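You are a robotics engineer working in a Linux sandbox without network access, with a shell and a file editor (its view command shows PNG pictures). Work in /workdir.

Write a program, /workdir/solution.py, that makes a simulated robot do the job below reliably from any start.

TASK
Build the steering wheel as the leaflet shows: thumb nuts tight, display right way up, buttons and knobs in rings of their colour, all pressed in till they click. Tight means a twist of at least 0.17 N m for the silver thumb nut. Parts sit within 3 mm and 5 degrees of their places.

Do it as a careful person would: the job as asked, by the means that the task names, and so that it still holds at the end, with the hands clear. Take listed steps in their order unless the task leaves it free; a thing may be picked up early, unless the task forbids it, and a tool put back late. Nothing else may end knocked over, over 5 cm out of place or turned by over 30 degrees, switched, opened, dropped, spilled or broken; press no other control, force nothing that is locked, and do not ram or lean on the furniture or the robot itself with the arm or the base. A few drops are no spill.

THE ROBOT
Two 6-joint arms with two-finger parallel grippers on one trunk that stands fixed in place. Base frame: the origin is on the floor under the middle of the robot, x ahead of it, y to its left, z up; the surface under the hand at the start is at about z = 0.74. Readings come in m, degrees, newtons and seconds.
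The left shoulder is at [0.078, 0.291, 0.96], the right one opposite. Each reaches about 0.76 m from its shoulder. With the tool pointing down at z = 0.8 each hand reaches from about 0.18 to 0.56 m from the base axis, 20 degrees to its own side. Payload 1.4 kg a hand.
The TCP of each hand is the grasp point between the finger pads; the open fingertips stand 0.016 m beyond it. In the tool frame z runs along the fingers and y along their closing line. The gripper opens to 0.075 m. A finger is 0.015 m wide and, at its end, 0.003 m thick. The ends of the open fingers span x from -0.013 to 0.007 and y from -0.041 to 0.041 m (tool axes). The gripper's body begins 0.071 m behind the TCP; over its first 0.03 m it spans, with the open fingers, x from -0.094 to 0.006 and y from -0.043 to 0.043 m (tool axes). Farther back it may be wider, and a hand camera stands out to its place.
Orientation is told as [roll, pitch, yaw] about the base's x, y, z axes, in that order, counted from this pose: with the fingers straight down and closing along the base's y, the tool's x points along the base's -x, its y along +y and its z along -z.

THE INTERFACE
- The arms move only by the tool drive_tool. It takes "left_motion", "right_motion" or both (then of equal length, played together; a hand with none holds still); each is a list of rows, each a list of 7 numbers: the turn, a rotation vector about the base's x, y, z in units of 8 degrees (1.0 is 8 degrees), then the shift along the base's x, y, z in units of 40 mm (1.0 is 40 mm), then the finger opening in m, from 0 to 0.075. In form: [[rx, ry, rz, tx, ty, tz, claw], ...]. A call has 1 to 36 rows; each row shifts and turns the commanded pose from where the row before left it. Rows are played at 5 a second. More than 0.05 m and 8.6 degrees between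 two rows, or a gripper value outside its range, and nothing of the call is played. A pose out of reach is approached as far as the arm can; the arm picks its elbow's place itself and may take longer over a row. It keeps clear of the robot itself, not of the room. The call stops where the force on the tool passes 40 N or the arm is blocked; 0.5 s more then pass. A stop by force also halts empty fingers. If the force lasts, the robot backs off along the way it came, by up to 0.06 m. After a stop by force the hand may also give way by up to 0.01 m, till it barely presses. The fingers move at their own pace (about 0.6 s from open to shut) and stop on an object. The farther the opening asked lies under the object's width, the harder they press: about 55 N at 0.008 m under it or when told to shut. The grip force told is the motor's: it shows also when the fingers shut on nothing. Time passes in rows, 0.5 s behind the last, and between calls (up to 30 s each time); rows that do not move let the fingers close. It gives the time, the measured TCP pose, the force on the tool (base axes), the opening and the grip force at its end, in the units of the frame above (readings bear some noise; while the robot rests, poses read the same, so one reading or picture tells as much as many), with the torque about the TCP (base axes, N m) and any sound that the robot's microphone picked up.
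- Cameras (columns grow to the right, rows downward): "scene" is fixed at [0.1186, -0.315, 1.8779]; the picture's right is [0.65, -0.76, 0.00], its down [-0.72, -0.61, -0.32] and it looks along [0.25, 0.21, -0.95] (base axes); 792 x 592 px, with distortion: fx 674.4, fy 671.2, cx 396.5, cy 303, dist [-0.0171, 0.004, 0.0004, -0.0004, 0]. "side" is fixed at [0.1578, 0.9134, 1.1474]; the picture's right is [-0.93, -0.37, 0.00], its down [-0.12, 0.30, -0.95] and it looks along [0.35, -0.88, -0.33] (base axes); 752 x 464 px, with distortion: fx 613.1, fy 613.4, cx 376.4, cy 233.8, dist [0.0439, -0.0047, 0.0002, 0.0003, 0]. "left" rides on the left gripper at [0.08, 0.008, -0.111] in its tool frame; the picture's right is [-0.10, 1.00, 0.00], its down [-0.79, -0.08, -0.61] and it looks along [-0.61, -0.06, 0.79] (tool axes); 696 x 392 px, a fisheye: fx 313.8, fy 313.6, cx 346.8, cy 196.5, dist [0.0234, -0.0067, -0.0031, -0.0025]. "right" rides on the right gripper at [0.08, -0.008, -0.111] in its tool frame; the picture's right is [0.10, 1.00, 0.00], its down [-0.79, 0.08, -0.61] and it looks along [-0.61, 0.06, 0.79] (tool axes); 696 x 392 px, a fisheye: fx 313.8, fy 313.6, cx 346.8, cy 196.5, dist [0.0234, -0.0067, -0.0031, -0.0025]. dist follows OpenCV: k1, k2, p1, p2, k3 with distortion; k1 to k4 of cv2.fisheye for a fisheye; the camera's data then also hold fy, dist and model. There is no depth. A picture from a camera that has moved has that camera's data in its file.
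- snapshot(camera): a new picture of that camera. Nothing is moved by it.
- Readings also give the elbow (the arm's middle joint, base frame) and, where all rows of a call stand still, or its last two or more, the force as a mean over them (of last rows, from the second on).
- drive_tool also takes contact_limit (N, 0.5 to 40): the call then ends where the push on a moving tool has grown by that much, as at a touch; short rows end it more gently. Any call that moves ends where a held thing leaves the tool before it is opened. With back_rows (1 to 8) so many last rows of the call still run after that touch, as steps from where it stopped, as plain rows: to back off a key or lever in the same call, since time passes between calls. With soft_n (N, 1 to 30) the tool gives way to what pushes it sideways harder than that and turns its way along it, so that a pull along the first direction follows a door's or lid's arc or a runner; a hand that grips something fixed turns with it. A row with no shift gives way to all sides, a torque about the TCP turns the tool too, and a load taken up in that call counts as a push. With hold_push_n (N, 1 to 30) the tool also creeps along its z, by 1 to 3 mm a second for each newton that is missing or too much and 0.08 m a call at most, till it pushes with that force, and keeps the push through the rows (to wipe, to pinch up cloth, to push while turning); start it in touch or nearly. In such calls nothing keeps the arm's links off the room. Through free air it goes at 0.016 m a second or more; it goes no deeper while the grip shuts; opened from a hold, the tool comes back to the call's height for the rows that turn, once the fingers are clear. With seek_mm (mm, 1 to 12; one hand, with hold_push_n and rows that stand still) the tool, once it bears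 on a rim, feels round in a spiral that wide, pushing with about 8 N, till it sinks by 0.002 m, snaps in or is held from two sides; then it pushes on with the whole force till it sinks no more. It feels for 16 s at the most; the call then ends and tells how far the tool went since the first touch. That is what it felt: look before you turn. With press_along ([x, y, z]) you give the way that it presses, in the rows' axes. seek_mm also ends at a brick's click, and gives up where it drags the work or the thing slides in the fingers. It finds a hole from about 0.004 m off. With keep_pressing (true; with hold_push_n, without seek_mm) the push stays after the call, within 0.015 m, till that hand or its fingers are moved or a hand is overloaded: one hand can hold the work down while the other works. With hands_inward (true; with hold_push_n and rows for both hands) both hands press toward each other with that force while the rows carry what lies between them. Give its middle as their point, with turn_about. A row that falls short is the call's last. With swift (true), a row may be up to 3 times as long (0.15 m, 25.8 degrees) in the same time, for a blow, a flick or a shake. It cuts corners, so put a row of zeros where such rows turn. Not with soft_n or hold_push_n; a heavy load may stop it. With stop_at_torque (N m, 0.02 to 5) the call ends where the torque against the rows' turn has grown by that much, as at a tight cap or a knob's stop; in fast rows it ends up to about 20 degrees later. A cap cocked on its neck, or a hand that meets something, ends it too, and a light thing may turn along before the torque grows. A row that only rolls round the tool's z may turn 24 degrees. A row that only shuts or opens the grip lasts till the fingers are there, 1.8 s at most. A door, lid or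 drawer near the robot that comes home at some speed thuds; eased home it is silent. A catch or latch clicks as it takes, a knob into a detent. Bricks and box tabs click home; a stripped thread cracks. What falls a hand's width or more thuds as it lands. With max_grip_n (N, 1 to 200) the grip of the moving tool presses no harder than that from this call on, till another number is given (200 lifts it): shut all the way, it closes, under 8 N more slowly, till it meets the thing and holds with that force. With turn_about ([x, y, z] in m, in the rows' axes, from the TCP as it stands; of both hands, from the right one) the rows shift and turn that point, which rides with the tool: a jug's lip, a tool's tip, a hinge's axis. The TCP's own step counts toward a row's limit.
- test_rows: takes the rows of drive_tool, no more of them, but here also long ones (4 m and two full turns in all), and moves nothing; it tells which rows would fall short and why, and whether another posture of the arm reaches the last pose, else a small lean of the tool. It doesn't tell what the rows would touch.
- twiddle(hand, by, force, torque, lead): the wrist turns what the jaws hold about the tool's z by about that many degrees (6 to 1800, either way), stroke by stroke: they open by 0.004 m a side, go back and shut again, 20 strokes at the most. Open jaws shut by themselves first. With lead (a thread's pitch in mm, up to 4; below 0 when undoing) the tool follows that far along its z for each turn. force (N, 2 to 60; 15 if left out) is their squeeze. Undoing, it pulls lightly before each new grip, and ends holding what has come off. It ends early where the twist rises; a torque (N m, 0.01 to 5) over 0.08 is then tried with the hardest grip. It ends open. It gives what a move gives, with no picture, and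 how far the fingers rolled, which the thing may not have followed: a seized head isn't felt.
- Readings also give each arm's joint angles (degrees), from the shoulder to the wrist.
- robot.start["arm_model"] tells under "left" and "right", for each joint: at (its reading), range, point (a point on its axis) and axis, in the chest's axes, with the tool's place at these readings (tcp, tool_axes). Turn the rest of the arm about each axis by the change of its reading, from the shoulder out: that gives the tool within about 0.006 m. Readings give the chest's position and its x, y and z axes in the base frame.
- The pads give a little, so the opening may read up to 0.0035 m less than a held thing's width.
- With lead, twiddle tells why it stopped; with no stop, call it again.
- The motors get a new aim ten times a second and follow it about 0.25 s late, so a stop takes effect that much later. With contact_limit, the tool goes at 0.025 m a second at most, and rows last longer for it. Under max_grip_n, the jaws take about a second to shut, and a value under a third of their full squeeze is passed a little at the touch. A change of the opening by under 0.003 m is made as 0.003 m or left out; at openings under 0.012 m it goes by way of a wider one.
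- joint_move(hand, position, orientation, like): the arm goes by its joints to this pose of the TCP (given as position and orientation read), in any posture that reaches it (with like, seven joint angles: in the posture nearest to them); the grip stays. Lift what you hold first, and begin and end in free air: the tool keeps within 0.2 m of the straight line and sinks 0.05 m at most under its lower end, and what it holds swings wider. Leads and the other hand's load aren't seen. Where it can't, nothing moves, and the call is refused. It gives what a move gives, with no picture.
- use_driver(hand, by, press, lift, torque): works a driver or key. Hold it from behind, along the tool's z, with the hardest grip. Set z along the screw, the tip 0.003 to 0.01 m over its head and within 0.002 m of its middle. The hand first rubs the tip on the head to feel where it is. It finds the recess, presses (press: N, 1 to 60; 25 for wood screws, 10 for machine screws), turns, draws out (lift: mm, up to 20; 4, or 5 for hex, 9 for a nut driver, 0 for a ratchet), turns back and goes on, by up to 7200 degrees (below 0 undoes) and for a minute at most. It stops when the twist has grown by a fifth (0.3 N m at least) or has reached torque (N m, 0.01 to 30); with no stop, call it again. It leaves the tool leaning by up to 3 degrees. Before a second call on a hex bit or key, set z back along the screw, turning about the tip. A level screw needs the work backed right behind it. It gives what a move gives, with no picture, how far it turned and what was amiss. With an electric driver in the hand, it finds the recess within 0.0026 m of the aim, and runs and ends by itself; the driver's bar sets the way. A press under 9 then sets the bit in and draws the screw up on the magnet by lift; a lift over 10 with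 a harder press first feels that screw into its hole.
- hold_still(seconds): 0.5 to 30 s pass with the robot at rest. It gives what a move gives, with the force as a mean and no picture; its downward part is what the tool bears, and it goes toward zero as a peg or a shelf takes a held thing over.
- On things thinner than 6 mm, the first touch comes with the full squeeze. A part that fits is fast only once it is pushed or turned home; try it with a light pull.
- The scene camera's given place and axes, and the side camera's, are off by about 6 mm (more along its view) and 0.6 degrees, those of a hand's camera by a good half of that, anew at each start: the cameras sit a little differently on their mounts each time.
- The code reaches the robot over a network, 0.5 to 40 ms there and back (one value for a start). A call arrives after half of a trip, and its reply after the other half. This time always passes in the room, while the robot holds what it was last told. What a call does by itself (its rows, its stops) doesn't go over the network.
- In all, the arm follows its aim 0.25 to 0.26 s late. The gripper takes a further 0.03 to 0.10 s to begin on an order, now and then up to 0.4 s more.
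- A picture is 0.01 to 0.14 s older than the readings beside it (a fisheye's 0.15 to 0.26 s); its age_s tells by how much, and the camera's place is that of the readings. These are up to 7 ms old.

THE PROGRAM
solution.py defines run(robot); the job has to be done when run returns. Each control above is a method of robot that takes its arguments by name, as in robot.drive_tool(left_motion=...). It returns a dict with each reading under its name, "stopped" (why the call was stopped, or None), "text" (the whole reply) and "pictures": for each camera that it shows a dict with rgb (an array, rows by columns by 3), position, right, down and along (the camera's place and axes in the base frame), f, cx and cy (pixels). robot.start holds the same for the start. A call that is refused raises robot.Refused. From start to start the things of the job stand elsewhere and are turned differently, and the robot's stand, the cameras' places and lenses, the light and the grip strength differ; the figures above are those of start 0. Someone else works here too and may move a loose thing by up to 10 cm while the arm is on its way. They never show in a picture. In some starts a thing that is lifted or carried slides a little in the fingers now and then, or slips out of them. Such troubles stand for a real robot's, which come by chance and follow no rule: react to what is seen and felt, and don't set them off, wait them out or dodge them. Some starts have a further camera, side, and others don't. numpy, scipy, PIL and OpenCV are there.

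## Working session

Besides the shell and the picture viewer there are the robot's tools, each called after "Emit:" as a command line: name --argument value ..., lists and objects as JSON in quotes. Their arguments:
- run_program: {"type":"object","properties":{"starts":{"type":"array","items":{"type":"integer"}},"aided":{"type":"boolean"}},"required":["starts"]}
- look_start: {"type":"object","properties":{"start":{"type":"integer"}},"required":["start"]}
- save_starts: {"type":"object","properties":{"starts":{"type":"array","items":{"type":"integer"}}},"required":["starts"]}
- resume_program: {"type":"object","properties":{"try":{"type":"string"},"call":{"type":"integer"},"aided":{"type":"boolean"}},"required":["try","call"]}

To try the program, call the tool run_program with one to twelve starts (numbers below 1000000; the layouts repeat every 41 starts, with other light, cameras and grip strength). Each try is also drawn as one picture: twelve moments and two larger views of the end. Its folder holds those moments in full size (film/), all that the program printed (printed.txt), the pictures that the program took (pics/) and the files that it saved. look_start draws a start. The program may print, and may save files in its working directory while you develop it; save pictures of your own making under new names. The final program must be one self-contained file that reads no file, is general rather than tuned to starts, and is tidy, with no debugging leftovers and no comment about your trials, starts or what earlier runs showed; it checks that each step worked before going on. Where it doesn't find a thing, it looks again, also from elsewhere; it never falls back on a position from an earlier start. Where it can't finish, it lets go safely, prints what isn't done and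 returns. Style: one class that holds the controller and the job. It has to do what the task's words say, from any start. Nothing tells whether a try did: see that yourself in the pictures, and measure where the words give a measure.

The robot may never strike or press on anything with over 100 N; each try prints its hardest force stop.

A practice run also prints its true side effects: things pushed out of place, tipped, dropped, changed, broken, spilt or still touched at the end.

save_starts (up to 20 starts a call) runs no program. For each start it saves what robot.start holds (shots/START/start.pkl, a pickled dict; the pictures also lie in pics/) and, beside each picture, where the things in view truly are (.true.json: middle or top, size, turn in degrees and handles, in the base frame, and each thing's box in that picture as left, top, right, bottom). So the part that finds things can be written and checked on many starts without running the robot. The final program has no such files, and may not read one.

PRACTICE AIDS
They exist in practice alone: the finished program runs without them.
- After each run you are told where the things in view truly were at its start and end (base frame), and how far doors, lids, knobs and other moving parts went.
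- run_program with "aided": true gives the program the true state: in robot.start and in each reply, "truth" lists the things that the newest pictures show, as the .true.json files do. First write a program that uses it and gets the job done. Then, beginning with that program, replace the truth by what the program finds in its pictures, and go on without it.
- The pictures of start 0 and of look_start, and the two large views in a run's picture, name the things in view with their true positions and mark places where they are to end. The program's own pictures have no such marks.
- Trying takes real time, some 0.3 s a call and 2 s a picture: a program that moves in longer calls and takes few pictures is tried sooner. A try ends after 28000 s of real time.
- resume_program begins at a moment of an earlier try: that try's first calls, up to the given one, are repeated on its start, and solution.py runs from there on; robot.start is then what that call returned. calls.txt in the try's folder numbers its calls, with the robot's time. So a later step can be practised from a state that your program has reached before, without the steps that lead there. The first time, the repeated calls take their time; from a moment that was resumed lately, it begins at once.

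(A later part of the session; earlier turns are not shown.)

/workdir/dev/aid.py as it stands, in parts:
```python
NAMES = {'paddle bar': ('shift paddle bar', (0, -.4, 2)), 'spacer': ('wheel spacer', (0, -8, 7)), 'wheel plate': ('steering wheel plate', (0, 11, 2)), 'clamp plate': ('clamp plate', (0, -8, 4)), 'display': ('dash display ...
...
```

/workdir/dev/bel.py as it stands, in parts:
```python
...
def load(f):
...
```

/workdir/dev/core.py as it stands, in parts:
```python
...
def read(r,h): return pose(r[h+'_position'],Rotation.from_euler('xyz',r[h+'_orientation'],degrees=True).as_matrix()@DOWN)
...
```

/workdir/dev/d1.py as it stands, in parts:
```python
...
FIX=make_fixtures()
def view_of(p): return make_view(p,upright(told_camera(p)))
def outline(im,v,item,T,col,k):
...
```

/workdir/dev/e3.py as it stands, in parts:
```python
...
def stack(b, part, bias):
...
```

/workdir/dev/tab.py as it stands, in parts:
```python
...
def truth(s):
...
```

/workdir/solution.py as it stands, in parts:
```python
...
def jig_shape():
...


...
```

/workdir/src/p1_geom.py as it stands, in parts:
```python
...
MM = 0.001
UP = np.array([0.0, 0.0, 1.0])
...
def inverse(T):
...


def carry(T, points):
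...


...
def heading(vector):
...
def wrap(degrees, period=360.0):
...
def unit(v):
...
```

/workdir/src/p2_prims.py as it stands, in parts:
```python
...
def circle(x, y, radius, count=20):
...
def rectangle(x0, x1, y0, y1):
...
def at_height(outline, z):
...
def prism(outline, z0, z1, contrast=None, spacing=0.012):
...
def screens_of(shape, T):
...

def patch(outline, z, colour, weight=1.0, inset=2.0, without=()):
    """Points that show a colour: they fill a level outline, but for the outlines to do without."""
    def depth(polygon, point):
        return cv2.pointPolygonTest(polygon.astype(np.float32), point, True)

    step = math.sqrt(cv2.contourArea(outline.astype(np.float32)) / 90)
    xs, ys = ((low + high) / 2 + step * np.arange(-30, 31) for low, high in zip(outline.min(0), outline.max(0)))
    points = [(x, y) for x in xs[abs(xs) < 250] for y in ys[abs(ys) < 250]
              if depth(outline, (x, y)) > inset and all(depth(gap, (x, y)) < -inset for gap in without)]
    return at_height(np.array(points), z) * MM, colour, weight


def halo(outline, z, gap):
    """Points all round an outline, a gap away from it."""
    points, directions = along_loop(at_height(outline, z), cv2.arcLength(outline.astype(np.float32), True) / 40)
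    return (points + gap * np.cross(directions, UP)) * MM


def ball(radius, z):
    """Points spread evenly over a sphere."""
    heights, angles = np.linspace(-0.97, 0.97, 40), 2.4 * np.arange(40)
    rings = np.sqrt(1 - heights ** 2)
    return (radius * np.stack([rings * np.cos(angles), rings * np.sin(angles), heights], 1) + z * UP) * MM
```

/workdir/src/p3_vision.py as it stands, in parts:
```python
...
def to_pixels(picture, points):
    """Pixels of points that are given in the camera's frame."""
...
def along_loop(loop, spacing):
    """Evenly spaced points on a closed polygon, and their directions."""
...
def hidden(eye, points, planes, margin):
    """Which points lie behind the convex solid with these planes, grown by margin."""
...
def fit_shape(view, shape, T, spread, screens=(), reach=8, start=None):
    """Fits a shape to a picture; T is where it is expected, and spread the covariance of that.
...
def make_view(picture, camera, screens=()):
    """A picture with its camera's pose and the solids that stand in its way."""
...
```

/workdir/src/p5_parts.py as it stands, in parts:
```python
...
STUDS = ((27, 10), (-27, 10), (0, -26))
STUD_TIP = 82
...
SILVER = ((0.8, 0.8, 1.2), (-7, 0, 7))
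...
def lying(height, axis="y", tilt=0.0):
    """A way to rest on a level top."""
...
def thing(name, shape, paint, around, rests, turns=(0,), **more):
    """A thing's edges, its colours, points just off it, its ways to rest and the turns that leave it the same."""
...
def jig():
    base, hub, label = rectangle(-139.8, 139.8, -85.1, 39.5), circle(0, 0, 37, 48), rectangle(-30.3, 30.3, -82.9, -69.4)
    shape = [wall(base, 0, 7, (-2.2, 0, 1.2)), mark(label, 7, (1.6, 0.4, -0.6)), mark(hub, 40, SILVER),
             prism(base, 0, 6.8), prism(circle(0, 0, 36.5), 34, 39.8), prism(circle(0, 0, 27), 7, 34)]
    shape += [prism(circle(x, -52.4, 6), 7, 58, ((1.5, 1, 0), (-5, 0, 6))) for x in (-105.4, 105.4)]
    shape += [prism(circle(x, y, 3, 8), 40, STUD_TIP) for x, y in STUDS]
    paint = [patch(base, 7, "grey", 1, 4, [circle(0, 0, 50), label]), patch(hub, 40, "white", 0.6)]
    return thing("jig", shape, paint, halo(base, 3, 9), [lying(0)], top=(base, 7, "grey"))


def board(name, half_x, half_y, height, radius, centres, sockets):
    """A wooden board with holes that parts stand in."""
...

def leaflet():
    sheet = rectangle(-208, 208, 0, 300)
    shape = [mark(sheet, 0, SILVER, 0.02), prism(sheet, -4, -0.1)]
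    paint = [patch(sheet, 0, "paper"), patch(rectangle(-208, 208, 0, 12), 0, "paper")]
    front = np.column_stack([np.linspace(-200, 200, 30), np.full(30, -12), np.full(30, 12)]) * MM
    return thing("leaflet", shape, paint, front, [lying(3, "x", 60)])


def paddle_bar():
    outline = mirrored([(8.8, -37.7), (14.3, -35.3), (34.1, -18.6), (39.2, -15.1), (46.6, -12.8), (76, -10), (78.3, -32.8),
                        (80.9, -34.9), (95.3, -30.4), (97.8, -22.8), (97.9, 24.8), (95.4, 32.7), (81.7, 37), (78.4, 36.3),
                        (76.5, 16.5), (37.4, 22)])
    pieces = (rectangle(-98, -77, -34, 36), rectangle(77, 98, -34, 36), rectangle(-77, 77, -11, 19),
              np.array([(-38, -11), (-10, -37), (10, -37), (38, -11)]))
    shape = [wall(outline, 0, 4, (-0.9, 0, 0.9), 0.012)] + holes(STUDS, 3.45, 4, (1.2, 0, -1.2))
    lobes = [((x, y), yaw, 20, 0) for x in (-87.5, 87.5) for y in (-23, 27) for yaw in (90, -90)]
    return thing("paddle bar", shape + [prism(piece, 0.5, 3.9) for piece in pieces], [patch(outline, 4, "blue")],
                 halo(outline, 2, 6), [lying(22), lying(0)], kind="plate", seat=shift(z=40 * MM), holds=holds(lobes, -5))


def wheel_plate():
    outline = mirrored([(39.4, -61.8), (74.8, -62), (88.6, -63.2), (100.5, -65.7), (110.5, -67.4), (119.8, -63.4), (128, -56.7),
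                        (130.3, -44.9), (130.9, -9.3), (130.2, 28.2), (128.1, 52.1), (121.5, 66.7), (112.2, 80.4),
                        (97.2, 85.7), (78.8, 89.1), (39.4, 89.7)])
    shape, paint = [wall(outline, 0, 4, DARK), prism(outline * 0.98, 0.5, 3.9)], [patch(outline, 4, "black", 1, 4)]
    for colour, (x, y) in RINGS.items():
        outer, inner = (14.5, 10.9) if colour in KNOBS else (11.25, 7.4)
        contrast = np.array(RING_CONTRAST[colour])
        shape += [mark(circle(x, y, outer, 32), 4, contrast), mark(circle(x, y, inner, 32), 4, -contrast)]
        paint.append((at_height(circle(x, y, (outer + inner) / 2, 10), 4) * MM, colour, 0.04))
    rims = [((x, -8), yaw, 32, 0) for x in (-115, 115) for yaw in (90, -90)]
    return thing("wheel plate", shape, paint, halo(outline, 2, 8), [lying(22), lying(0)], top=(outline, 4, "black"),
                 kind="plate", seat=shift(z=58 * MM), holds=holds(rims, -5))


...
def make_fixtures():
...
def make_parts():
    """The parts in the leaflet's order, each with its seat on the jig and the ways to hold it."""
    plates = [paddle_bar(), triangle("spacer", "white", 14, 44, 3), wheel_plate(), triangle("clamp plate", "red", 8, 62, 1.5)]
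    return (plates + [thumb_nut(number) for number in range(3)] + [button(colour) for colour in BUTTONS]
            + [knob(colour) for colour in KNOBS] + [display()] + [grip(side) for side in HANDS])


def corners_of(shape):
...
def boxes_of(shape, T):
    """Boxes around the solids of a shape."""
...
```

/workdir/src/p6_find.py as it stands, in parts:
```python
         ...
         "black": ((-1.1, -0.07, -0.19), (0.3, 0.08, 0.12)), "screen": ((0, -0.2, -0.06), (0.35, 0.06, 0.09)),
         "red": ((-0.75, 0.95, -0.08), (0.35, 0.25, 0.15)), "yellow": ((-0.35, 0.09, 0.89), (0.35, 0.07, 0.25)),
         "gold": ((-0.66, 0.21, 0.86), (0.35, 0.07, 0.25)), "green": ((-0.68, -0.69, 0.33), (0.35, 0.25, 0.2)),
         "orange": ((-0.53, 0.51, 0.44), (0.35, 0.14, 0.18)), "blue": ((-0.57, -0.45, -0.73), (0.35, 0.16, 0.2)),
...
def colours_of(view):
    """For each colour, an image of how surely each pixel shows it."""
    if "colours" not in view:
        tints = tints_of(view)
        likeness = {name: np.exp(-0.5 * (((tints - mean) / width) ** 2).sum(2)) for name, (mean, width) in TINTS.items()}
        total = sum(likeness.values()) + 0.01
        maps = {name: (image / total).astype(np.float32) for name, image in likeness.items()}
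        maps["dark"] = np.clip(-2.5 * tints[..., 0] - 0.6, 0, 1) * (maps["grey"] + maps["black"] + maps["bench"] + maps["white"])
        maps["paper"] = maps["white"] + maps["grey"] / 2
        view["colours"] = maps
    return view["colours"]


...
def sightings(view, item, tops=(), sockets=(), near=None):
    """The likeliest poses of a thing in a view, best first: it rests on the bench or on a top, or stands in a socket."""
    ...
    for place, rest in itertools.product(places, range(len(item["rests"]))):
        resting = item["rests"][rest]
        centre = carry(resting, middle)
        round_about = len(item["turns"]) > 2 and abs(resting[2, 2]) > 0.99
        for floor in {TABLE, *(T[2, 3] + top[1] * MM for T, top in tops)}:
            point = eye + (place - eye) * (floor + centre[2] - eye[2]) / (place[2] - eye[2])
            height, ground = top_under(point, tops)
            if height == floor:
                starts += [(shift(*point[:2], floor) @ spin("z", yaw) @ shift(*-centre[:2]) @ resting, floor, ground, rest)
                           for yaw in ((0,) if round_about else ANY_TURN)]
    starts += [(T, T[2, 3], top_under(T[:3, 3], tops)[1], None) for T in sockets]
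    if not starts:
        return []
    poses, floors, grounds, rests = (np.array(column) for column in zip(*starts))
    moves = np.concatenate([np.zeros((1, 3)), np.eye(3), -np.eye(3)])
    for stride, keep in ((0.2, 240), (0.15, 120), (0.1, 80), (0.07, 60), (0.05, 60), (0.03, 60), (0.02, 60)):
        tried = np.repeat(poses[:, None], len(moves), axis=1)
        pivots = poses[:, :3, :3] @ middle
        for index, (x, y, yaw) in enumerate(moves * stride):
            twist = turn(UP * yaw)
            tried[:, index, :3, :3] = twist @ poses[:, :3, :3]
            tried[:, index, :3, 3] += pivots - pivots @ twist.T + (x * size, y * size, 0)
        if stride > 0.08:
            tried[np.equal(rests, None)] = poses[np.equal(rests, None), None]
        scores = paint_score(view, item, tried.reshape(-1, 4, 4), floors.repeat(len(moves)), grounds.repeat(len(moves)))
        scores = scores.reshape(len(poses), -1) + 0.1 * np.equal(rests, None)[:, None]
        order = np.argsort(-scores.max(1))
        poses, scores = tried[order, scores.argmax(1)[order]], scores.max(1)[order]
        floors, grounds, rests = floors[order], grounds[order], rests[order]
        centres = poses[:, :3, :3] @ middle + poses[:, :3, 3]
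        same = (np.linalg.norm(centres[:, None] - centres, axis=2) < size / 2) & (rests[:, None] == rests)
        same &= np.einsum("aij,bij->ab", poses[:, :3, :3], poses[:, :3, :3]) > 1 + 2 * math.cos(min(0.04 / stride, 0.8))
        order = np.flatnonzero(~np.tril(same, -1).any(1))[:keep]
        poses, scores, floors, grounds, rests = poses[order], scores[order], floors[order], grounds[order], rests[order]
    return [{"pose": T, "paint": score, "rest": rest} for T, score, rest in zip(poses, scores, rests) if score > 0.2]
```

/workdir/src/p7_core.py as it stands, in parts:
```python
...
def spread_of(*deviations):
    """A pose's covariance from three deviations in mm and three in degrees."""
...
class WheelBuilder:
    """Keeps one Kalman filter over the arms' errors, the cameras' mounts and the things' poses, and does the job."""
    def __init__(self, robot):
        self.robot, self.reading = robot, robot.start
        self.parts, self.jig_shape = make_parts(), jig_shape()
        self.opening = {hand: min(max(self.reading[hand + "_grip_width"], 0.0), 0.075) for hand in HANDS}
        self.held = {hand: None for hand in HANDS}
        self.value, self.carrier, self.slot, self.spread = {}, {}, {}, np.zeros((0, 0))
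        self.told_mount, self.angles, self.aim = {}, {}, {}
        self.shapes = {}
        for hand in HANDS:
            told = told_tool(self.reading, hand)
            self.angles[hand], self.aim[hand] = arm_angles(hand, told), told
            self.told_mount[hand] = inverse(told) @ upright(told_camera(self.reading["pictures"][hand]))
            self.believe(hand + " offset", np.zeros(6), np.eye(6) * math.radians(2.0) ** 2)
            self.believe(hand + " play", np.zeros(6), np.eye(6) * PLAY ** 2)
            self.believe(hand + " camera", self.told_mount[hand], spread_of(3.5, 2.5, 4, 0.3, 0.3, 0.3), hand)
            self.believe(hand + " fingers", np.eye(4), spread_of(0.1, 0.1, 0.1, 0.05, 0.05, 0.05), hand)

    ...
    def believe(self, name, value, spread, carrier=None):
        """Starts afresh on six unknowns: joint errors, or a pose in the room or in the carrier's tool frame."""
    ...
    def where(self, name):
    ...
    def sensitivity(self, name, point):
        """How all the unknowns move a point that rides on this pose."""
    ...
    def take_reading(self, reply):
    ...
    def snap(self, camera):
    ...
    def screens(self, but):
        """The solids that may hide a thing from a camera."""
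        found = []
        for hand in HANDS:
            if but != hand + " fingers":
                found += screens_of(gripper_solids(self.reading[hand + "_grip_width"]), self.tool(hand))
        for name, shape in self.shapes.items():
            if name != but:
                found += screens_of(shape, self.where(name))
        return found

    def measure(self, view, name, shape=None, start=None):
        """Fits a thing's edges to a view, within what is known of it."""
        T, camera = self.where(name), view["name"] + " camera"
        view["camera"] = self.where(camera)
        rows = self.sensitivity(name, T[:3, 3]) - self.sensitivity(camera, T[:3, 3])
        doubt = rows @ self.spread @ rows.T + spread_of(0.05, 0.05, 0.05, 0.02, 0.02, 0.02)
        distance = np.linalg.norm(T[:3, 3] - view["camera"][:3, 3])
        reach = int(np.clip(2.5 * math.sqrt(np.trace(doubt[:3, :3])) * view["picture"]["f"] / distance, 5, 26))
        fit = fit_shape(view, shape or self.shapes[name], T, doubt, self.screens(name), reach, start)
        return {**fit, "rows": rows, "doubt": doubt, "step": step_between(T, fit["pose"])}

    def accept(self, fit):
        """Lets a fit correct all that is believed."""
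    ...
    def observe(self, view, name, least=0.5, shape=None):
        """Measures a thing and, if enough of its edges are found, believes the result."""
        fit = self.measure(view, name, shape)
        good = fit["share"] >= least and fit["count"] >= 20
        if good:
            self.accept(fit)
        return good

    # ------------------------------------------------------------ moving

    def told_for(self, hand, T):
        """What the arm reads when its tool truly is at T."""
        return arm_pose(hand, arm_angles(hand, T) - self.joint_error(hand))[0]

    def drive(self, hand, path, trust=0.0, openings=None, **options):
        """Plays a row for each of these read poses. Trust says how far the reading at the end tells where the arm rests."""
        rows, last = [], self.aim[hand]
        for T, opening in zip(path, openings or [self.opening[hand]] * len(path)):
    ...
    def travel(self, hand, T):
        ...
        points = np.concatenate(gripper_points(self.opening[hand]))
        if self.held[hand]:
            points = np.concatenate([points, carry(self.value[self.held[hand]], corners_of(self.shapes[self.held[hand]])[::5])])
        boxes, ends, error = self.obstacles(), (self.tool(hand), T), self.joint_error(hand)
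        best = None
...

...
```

View /workdir/v/a.png

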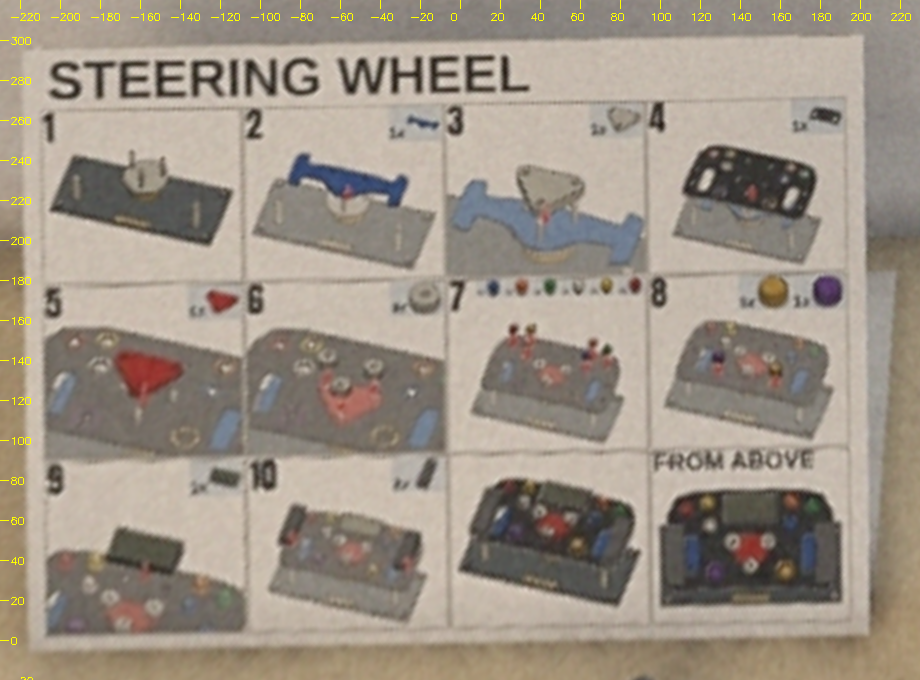

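```bash
cd /workdir && python - <<'E'
s=open('src/p5_parts.py').read()
a=s.index('def leaflet():'); b=s.index('def paddle_bar')
s=s[:a]+'''def leaflet():
    sheet, rest = rectangle(-210, 210, 0, 297), lying(3, "x", 60)
    panels = [rectangle(112, 190, 18, 68), rectangle(20, 85, 28, 68), rectangle(-185, -125, 212, 232), rectangle(125, 178, 216, 238)]
    bench, _, _ = patch(rectangle(-210, 210, -30, 0), 1, "bench")
    paint = [patch(panel, 0, "dark") for panel in panels] + [patch(sheet, 0, "paper", 2, 4, panels)]
    return thing("leaflet", [prism(sheet, -4, 0, SILVER, 0.02)], paint + [(carry(inverse(rest), bench), "bench", 2)],
                 halo(panels[0], 0, 12), [rest])


'''+s[b:]
s=s.replace('''paint.append((at_height(circle(x, y, (outer + inner) / 2, 10), 4) * MM, colour, 0.04))''','''paint.append((at_height(circle(x, y, (outer + inner) / 2, 10), 4) * MM, colour, 0.06))''')
open('src/p5_parts.py','w').write(s)
s=open('src/p2_prims.py').read()
a=s.index('def patch(')
s=s[:a]+'''def halo(outline, z, gap):
    """Points all round an outline, a gap outside it."""
    points, directions = along_loop(at_height(outline, z), cv2.arcLength(outline.astype(np.float32), True) / 48)
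    return (points + gap * np.cross(directions, UP)) * MM


def patch(outline, z, colour, weight=1.0, inset=2.0, without=()):
    """Points that show a colour: they fill a level outline, but for the outlines to do without."""
    def depth(polygon, point):
        return cv2.pointPolygonTest(polygon.astype(np.float32), point, True)

    step = math.sqrt(cv2.contourArea(outline.astype(np.float32)) / 50)
    xs, ys = (np.arange(low + (high - low) % step / 2, high, step) for low, high in zip(outline.min(0), outline.max(0)))
    points = [(x, y) for x, y in [*itertools.product(xs, ys), *halo(outline, z, -inset)[::2, :2] / MM]
              if depth(outline, (x, y)) > 0.9 * inset and all(depth(gap, (x, y)) < -inset for gap in without)]
    return at_height(np.array(points), z) * MM, colour, weight


'''+s[s.index('def ball('):]
open('src/p2_prims.py','w').write(s)
s=open('src/p6_find.py').read()
s=s.replace('''"yellow": ((-0.35, 0.09, 0.89), (0.35, 0.07, 0.25)),
         "gold": ((-0.66, 0.21, 0.86), (0.35, 0.07, 0.25)), "green"''','''"yellow": ((-0.5, 0.14, 0.88), (0.35, 0.1, 0.25)),
         "green"''')
s=s.replace('''        view["colours"] = maps''','''        maps["gold"] = maps["yellow"]
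        view["colours"] = maps''')
s=s.replace('''((0.2, 240), (0.15, 120), (0.1, 80), (0.07, 60), (0.05, 60), (0.03, 60), (0.02, 60))''','''zip(np.geomspace(0.35, 0.02, 14), np.geomspace(200, 30, 14).astype(int))''')
s=s.replace('''min(0.04 / stride, 0.8)''','''min(0.04 / stride, 0.7)''')
open('src/p6_find.py','w').write(s)
E
cat > dev/d2.py <<'E'
from d1 import *
import multiprocessing as mp
def fixtures(v):
    out={}
    for it in FIX:
        S=sightings(v,it)[:4]
        for s in S:
            f=fit_shape(v,it['shape'],s['pose'],cov(5,5,.1,.1,.1,3),(),7); s['fit']=f; s['score']=s['paint']*f['share']
        S.sort(key=lambda s:-s['score']); out[it['name']]=S
    return out
def one(a):
    s,cam=a; P=pickle.load(open(f'../shots/{s}/start.pkl','rb'))['pictures']; v=view_of(P[cam]); return fixtures(v)
if __name__=='__main__':
    R=mp.Pool(2).map(one,[(s,'scene') for s in range(41)]); pickle.dump(R,open('/tmp/fix.pkl','wb'))
    for s,o in enumerate(R):
        J=o['jig'][0]['fit']['pose'] if o['jig'] else np.eye(4); line=f'{s:2d} '
        for k,S in o.items():
            if not S: line+=f'|{k[:4]} none'; continue
            T=S[0]['fit']['pose']; T=T if k=='jig' else inverse(J)@T
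            line+=f"|{k[:4]} {S[0]['paint']:.2f} {S[0]['fit']['share']:.2f} {T[0,3]*1e3:4.0f} {T[1,3]*1e3:4.0f} {heading(T[:3,0]):4.0f} "
        print(line)
E
cd dev && time python d2.py
```

```text
 0 |jig 0.55 0.29  432  -33   90 |rack 0.33 0.39  453  247  179 |tray 0.82 0.72 -312  -54  179 |leaf 0.42 0.38  -61 -229  177 
 1 |jig 0.77 0.89  447 -435 -136 |rack 0.64 0.30  -72 -199   -0 |tray 0.49 0.33  214  -23   11 |leaf 0.42 0.47   21  181    1 
 2 |jig 0.72 0.88  593   17  -90 |rack 0.73 0.70  -19 -195 -179 |tray 0.57 0.38  270   63  -18 |leaf 0.48 0.61 -126  195   -0 
 3 |jig 0.55 0.88  490 -138  -90 |rack 0.81 1.00    0 -199    0 |tray 0.85 0.90  284  -37    4 |leaf 0.48 0.18 -104   -8   55 
 4 |jig 0.64 0.88  576  -61  -90 |rack 0.86 0.97    0 -196    0 |tray 0.80 0.71  307    7   -1 |leaf 0.57 0.90  -13  194   -1 
 5 |jig 0.78 0.93  496  -92  -90 |rack 0.89 0.89    0 -198    0 |tray 0.58 0.33  230   27   14 |leaf 0.44 0.95   -7  199    0 
 6 |jig 0.79 0.96  473   24  -91 |rack 0.90 1.01    1 -197    0 |tray 0.81 0.71  281   28    5 |leaf 0.44 0.51   18  207   -0 
 7 |jig 0.76 0.94  533  -97  -90 |rack 0.89 0.92    0 -198   -0 |tray 0.82 0.72  321    8   -6 |leaf 0.47 0.50   -2  184   -3 
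 8 |jig 0.49 0.66  441 -114  -90 |rack 0.89 0.94  -31 -190   -1 |tray 0.52 0.43  313    9   -1 |leaf 0.44 0.96  -21  205   -0 
 9 |jig 0.70 0.84  538  -86  -90 |rack 0.88 0.94   -1 -197    0 |tray 0.91 0.78  315    6    2 |leaf 0.37 0.17 -503    1 -141 
10 |jig 0.78 0.84  547    3  -90 |rack 0.89 0.78   -0 -199    0 |tray 0.81 0.72  310    9    6 |leaf 0.41 0.45    9  199    1 
11 |jig 0.76 0.96  580  -83  -89 |rack 0.90 0.93    0 -198    0 |tray 0.93 0.91  274  -65    4 |leaf 0.46 0.97 -101  158    1 
12 |jig 0.40 0.55  505  -49  -90 |rack 0.80 0.34  -26 -200 -180 |tray 0.44 0.21  342    0  -40 |leaf 0.44 0.13  245 -327  141 
13 |jig 0.74 0.91  538 -148  -90 |rack 0.90 1.00   -0 -197 -180 |tray 0.91 0.85  296   13    1 |leaf 0.51 0.96   -1  199    0 
14 |jig 0.56 0.86  483  -81  -89 |rack 0.82 0.93    1 -201  180 |tray 0.76 0.64  309    8    0 |leaf 0.55 0.23 -203  117  113 
15 |jig 0.78 0.96  547  -32  -90 |rack 0.89 0.93   21 -183  178 |tray 0.81 0.71  284   48   -0 |leaf 0.42 0.44   98  185    4 
16 |jig 0.73 0.85  598   48  -90 |rack 0.89 0.92   -0 -200    0 |tray 0.81 0.68  306   -9    1 |leaf 0.40 0.52  -53  189    1 
17 |jig 0.78 0.93  493   46  -90 |rack 0.89 0.98   -0 -197   -0 |tray 0.82 0.73  317   47    7 |leaf 0.52 1.01   14  188    1 
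18 |jig 0.66 0.75  540 -136  -90 |rack 0.38 0.28   97 -198    0 |tray 0.72 0.59  301    9   -1 |leaf 0.44 0.68   46  199   -2 
19 |jig 0.73 0.84  547  -32  -90 |rack 0.31 0.49  -96 -198  179 |tray 0.79 0.68  305   44   10 |leaf 0.49 0.56   52  201    2 
20 |jig 0.41 0.56  448 -143  -90 |rack 0.83 0.80    0 -199  180 |tray 0.70 0.30  323    9  180 |leaf 0.37 0.41   69  180    3 
21 |jig 0.36 0.51  445  -41  -90 |rack 0.83 0.92    1 -199    0 |tray 0.34 0.25  -18 -202   23 |leaf 0.49 0.29  -45 -216    0 
22 |jig 0.75 0.92  489   18  -90 |rack 0.91 1.01   -0 -197  180 |tray 0.57 0.35  264   85  -20 |leaf 0.41 0.97  -98  165    3 
23 |jig 0.70 0.90  493   44  -91 |rack 0.90 0.95   -0 -198    0 |tray 0.89 0.78  323  -15   -1 |leaf 0.43 0.52   32  176    0 
24 |jig 0.30 0.13  363  298   -6 |rack 0.66 0.76  -39 -350  -84 |tray 0.63 0.25  198 -648   96 |leaf 0.42 0.51  305 -338  -87 
25 |jig 0.66 0.86  484   65  -90 |rack 0.75 0.74   -0 -197   -0 |tray 0.91 0.84  313    9   -0 |leaf 0.43 0.72   96  195   -3 
26 |jig 0.77 0.95  583   60  -89 |rack 0.90 0.97   -0 -198   -0 |tray 0.58 0.45  260   63    8 |leaf 0.43 0.46    0  198    1 
27 |jig 0.78 0.93  479   55  -91 |rack 0.85 0.81    0 -196    0 |tray 0.81 0.74  289    7    4 |leaf 0.50 0.53  -19  192    5 
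28 |jig 0.75 0.90  493 -148  -91 |rack 0.87 0.96   -0 -197  180 |tray 0.80 0.66  309    9   -0 |leaf 0.41 0.51   -9  200    2 
29 |jig 0.71 0.90  500 -102  -90 |rack 0.89 0.91   -0 -199   -0 |tray 0.93 0.87  313   10   -0 |leaf 0.41 0.45  -38  178   -0 
30 |jig 0.74 0.85  579  -37  -90 |rack 0.54 0.29   19 -198  179 |tray 0.91 0.82  311   10   -0 |leaf 0.42 1.01   11  190   -1 
31 |jig 0.74 0.87  536   47  -90 |rack 0.90 0.91   -1 -199   -0 |tray 0.80 0.72  353   60   17 |leaf 0.40 0.46   48  210    0 
32 |jig 0.75 0.82  540 -153  -90 |rack 0.89 0.94    0 -196   -0 |tray 0.79 0.77  310    9   -0 |leaf 0.52 1.01   35  173    5 
33 |jig 0.38 0.46  488  -97  -90 |rack 0.62 0.76  -48 -197  180 |tray 0.65 0.25  230  -45  -10 |leaf 0.55 0.97   17  174    1 
34 |jig 0.50 0.58  499    7  -90 |rack 0.88 0.97    1 -198 -180 |tray 0.59 0.40  182   96  -24 |leaf 0.49 0.86   38  203    2 
35 |jig 0.73 0.88  590   -8  -91 |rack 0.89 0.87    0 -196    0 |tray 0.58 0.43  276   36   26 |leaf 0.52 0.94  -27  195   -0 
36 |jig 0.77 0.88  488    6  -90 |rack 0.40 0.22 -129 -198 -179 |tray 0.58 0.26  277   10 -180 |leaf 0.51 0.98   22  167   -2 
37 |jig 0.38 0.50  442  -98  -90 |rack 0.87 0.97   -1 -197   -0 |tray 0.30 0.21  383    8  125 |leaf 0.45 0.64  -60  200   -0 
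38 |jig 0.77 0.93  589 -139  -91 |rack 0.89 0.90    0 -197 -180 |tray 0.81 0.72  300   67   -3 |leaf 0.49 0.60  108  188    3 
39 |jig 0.68 0.75  589  -49  -90 |rack 0.88 0.96   -0 -197   -0 |tray 0.50 0.25  229   51   18 |leaf 0.38 0.22  238 -262   28 
40 |jig 0.74 0.92  585  -37  -91 |rack 0.89 0.92    0 -198   -0 |tray 0.80 0.70  320   84    1 |leaf 0.42 0.50   -0  206    0 
real	0m46.448s
user	1m21.261s
sys	0m0.799s
```

```bash
cd /workdir && python - <<'E'
s=open('src/p5_parts.py').read()
s=s.replace('''halo(panels[0], 0, 12), [rest])''','''halo(panels[0], 0, 12), [rest], ground="paper")''')
s=s.replace('''    shape += [prism(circle(x, y, 3, 8), 40, STUD_TIP) for x, y in STUDS]
''','''    shape += [prism(circle(x, y, 3, 8), 40, STUD_TIP) for x, y in STUDS]
    shape += [prism(circle(x, y, 6.5, 8), 7, 10) for x in (-128, 128) for y in (-74, 28)]
''')
open('src/p5_parts.py','w').write(s)
s=open('src/p6_find.py').read()
s=s.replace('''floor, ground, rest)''','''floor, item.get("ground", ground), rest)''')
open('src/p6_find.py','w').write(s)
s=open('src/p7_core.py').read()
s=s.replace('''        self.parts, self.jig_shape = make_parts(), jig_shape()
''','''        self.fixtures, self.parts = make_fixtures(), make_parts()
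        self.things = {item["name"]: item for item in self.fixtures + self.parts}
        self.known, self.seated, self.resting = set(), [], {}
''')
s=s.replace('''        self.shapes = {}
''','')
s=s.replace('''        for name, shape in self.shapes.items():
            if name != but:
                found += screens_of(shape, self.where(name))
        return found''','''        for name in sorted(self.known - {but}):
            found += screens_of(self.things[name]["shape"], self.where(name))
        return found''')
s=s.replace('shape or self.shapes[name]','shape or self.things[name]["shape"]')
s=s.replace('''        for name, shape in self.shapes.items():
            if name not in but and self.carrier[name] is None:
                boxes += boxes_of(shape, self.value[name])''','''        for name in sorted(self.known - set(but)):
            if self.carrier[name] is None:
                boxes += boxes_of(self.things[name]["shape"], self.value[name])''')
s=s.replace('corners_of(self.shapes[self.held[hand]])','corners_of(self.things[self.held[hand]]["shape"])')
s=s.replace('''    # ------------------------------------------------------------ moving
''','''    # ------------------------------------------------------------ finding things

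    def tops(self):
        names = [name for name in self.things if name in self.known and (name in self.seated or "seat" not in self.things[name])]
        return [(self.where(name), self.things[name]["top"]) for name in names if "top" in self.things[name]]

    def sockets(self, item):
        return [self.where(board["name"]) @ T for board in self.fixtures if board["name"] in self.known
                for kind, T in board.get("sockets", ()) if kind == item.get("kind")]

    def spot(self, view, items, near=None):
        """Looks for these things in a view and believes those that show clearly, the large ones first."""
        view["camera"] = self.where(view["name"] + " camera")
        eye, found = view["camera"][:3, 3], []
        self.known -= {item["name"] for item in items}

        def is_hidden(item, T, screens):
            point = carry(T, item["paint"][0][0].mean(0))
            return any(hidden(eye, (point + 2 * MM * unit(eye - point))[None], planes, 0.0)[0] for planes in screens)

        for _, group in itertools.groupby(items, lambda item: (item.get("kind") is None, item.get("kind") == "plate")):
            candidates, screens = [], self.screens(None)
            for item in group:
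                tops = self.tops() if "seat" in item else ()
                options = sightings(view, item, tops, self.sockets(item), near)
                for option in [option for option in options if not is_hidden(item, option["pose"], screens)][:10]:
                    fit = fit_shape(view, item["shape"], option["pose"], spread_of(3, 3, 0.1, 0.1, 0.1, 4), screens, 6)
                    candidates.append({**option, **fit, "item": item, "score": option["paint"] * (0.5 + 0.5 * min(fit["share"], 1.0))})
            for best in sorted(candidates, key=lambda option: -option["score"]):
                name = best["item"]["name"]
                if best["score"] > 0.4 and name not in self.known and not is_hidden(best["item"], best["pose"], self.screens(None)):
                    self.note(view, best)
                    found.append(name)
        return found

    def note(self, view, sighting):
        name = sighting["item"]["name"]
        self.believe(name, sighting["pose"], spread_of(25, 25, 0.4, 0.2, 0.2, 6))
        self.known.add(name)
        self.resting[name] = sighting["rest"]
        rows, doubt = self.relation(view, name)
        firm = sighting["information"] + np.linalg.inv(spread_of(3, 3, 3, 30, 30, 30))
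        self.accept({"rows": rows, "doubt": doubt, "information": firm, "step": np.zeros(6)})

    # ------------------------------------------------------------ moving
''')
s=s.replace('''    def measure(self, view, name, shape=None, start=None):
        """Fits a thing's edges to a view, within what is known of it."""
        T, camera = self.where(name), view["name"] + " camera"
        view["camera"] = self.where(camera)
        rows = self.sensitivity(name, T[:3, 3]) - self.sensitivity(camera, T[:3, 3])
        doubt = rows @ self.spread @ rows.T + spread_of(0.05, 0.05, 0.05, 0.02, 0.02, 0.02)
''','''    def relation(self, view, name):
        """How the unknowns move a thing against a view's camera, and the covariance of that."""
        point = self.where(name)[:3, 3]
        rows = self.sensitivity(name, point) - self.sensitivity(view["name"] + " camera", point)
        return rows, rows @ self.spread @ rows.T + spread_of(0.05, 0.05, 0.05, 0.02, 0.02, 0.02)

    def measure(self, view, name, shape=None, start=None):
        """Fits a thing's edges to a view, within what is known of it."""
        T, view["camera"] = self.where(name), self.where(view["name"] + " camera")
        rows, doubt = self.relation(view, name)
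''')
open('src/p7_core.py','w').write(s)
E
cat > dev/bel.py <<'E'
from core import *
PARTS=make_parts(); FIX=make_fixtures()
def load(f):
    d=pickle.load(open(f,'rb')); b=WheelBuilder.__new__(WheelBuilder); b.resting={}; b.seated=[]; b.__dict__.update(d['belief']); b.reading=d['reading']
    b.parts,b.fixtures=PARTS,FIX; b.things={p['name']:p for p in FIX+PARTS}
    if 'shapes' in d: b.known=set(d['shapes'])
    v={**make_view(d['picture'],b.where(d['name']+' camera')),'name':d['name']}
    return b,v,d
def rect(v,T,x0,x1,y0,y1,k=3):
    X,Y=np.meshgrid(np.arange(x0,x1,1/k),np.arange(y1,y0,-1/k))
    P=carry(T,np.stack([X,Y,0*X],-1)*MM); px=to_pixels(v['picture'],carry(inverse(v['camera']),P))
    return cv2.remap(v['picture']['rgb'],px[...,0].astype(np.float32),px[...,1].astype(np.float32),cv2.INTER_CUBIC)
def grid(im,x0,x1,y0,y1,k=3,step=20):
    im=im.copy()
    for x in range(int(np.ceil(x0/step))*step,x1,step): cv2.line(im,(int((x-x0)*k),0),(int((x-x0)*k),8),(255,255,0)); cv2.putText(im,str(x),(int((x-x0)*k)-10,20),0,.35,(255,255,0))
    for y in range(int(np.ceil(y0/step))*step,y1,step): cv2.line(im,(0,int((y1-y)*k)),(8,int((y1-y)*k)),(255,255,0)); cv2.putText(im,str(y),(10,int((y1-y)*k)+4),0,.35,(255,255,0))
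    return im
E
cat > dev/d3.py <<'E'
from d1 import *
import multiprocessing as mp
class Fake:
    def __init__(s,start,pics=None): s.start=start; s.pics=pics or start['pictures']
    def snapshot(s,camera): return {'pictures':{camera:s.pics[camera]}}
def one(a):
    s,cam=a
    st=pickle.load(open(f'../shots/{s}/start.pkl','rb')); pics=None; c=cam
    if cam=='survey':
        d=pickle.load(open(f'../runs/017_start{s}/s0005.pkl','rb')); pics={'scene':d['picture']}; c='scene'
    b=WheelBuilder(Fake(st,pics))
    if pics: b.take_reading(d['reading'])
    v=b.snap(c); notes={}; n=b.note
    b.note=lambda view,x: (notes.__setitem__(x['item']['name'],x),n(view,x))
    b.spot(v,b.fixtures+b.parts); T=truth(s); im=v['picture']['rgb'].copy(); rows=[]
    for name,x in notes.items():
        outline(im,v,x['item'],x['pose'],(255,0,255),1); cv2.putText(im,name[:9]+' %.2f'%x['score'],tuple(to_pixels(v['picture'],carry(inverse(v['camera']),x['pose'][:3,3])).astype(int)+6),0,.3,(0,255,255))
        if name not in NAMES: rows.append((name,x['score'],x['paint'],x['share'],None,x['rest'],None)); continue
        n_,c_=NAMES[name]; P=carry(x['pose'],np.array(c_)*MM); t=min([t for t in T if t['name']==n_],key=lambda t:np.linalg.norm(P-t['centre']))
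        rows.append((name,x['score'],x['paint'],x['share'],np.r_[(P-t['centre'])*1e3,wrap(heading(x['pose'][:3,0])-t['yaw'])],x['rest'],t['tilt']))
    cv2.imwrite(f'../v/d_{s}_{cam}.png',im[:,:,::-1])
    return rows
if __name__=='__main__':
    jobs=[(s,'survey') for s in (1,13,26,38)]+[(s,'scene') for s in range(int(sys.argv[1]),int(sys.argv[2]))]
    R=mp.Pool(2).map(one,jobs,1); pickle.dump((jobs,R),open('/tmp/d3.pkl','wb'))
    for (s,c),rows in zip(jobs,R):
        E=np.array([r[4] for r in rows if r[4] is not None]); m=np.median(E[:,:2],0); names=[r[0] for r in rows]
        bad=[f"{r[0]} {r[1]:.2f} {np.round(r[4]-np.r_[m,0,0]).astype(int)} r{r[5]} t{r[6]}" for r in rows if r[4] is not None and (np.linalg.norm(r[4][:2]-m)>9 or abs(r[4][2])>3 or (r[0] in ('paddle bar','spacer','wheel plate','clamp plate','display') and abs(r[4][3])>8))]
        print(s,c,m.round(),'missing',[p['name'][:9] for p in FIX+PARTS if p['name'] not in names],'BAD',bad)
E
cd dev && time python d3.py 0 16
```

```text
1 survey [-4. 12.] missing ['tray', 'yellow bu', 'right gri'] BAD ['gold knob 0.75 [379 613   0  12] r1 t0', 'display 0.65 [-7 -3 -4 -1] r0 t0', 'red button 0.52 [ -1   4  13 100] r2 t0', 'white button 0.40 [  12  -55   -9 -124] r0 t0', 'purple knob 0.40 [ -7  -4  -4 -45] r2 t0']
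13 survey [ 3. -3.] missing ['right gri'] BAD ['paddle bar 0.76 [  1  11 -22   0] r1 t0']
26 survey [-2.  4.] missing [] BAD ['wheel plate 0.61 [  5  12 -22   1] r1 t0', 'display 0.72 [3 3 8 1] r0 t0']
38 survey [3. 7.] missing ['tray'] BAD ['paddle bar 0.79 [  4   8 -22  -1] r1 t0', 'display 0.61 [-1 -1 -4  0] r0 t0', 'purple knob 0.41 [-1 -1 -4 98] r0 t0']
0 scene [-8. 12.] missing ['jig', 'rack', 'wheel pla', 'blue butt'] BAD ['white button 0.43 [ 325 -157    0  -65] r0 t90']
1 scene [-4. 14.] missing ['tray', 'yellow bu', 'white but', 'purple kn', 'display', 'right gri'] BAD ['gold knob 0.74 [379 604   0   8] r1 t0', 'red button 0.52 [-1  2 13 86] r2 t0']
2 scene [ 7. 11.] missing ['tray', 'wheel pla', 'yellow bu', 'green but'] BAD ['display 0.62 [ 3 -2 -4 -1] r0 t0', 'purple knob 0.42 [ 2 -2 -4 99] r0 t0']
3 scene [3. 7.] missing ['wheel pla', 'right gri'] BAD ['green button 0.52 [ -5 -13   4 -30] r2 t90']
4 scene [ -8. -14.] missing ['paddle ba', 'yellow bu'] BAD ['wheel plate 0.52 [  5  20 -22   0] r1 t0']
5 scene [10.  3.] missing ['tray', 'wheel pla', 'right gri'] BAD ['display 0.61 [ 3 -2 -4 -1] r0 t0', 'purple knob 0.42 [ 2 -2 -4 82] r0 t0']
6 scene [-12.  21.] missing ['wheel pla', 'gold knob'] BAD []
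7 scene [-3. -1.] missing ['paddle ba', 'gold knob', 'right gri'] BAD []
8 scene [  5. -18.] missing ['tray', 'spacer', 'wheel pla', 'right gri'] BAD ['paddle bar 0.56 [  4   5 -22   0] r1 t0', 'display 0.69 [-1 -6 -4 -1] r0 t0', 'purple knob 0.42 [-2 -5 -4 72] r0 t0']
9 scene [ 3. 10.] missing ['leaflet', 'wheel pla', 'yellow bu', 'right gri'] BAD ['gold knob 0.80 [-133  588   -4  -64] r1 t0']
10 scene [10. -2.] missing ['paddle ba', 'wheel pla', 'yellow bu'] BAD ['gold knob 0.42 [225 866   0 -83] r1 t0']
11 scene [-5. 11.] missing ['paddle ba', 'wheel pla', 'right gri'] BAD []
12 scene [19. -5.] missing ['jig', 'tray', 'spacer', 'wheel pla', 'clamp pla', 'left grip', 'right gri'] BAD ['gold knob 0.82 [ 8 -9  0 86] r2 t0', 'display 0.62 [ 4 -6 -4  0] r0 t0', 'green button 0.48 [-4  0 13 43] r2 t0']
13 scene [ 3. -3.] missing ['paddle ba', 'left grip', 'right gri'] BAD ['wheel plate 0.64 [  5  10 -22   0] r1 t0']
14 scene [-3. 10.] missing ['wheel pla', 'yellow bu'] BAD ['paddle bar 0.57 [-3 13  0  0] r0 t0', 'gold knob 0.82 [11 -3  0 15] r2 t0', 'display 0.59 [11 -1  0  0] r0 t0']
15 scene [11. 13.] missing ['spacer', 'wheel pla', 'yellow bu'] BAD ['gold knob 0.73 [-98 662   0  23] r1 t0']
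real	1m42.677s
user	3m12.032s
sys	0m0.946s
```

```bash
cd /workdir/dev && python - <<'E'
from d1 import *
sheet([cv2.imread(f'../v/d_{s}.png')[:,:,::-1] for s in ('1_survey','13_survey','38_survey','5_scene')],2,'../v/a.png')
E
```

```text
(no output)
```

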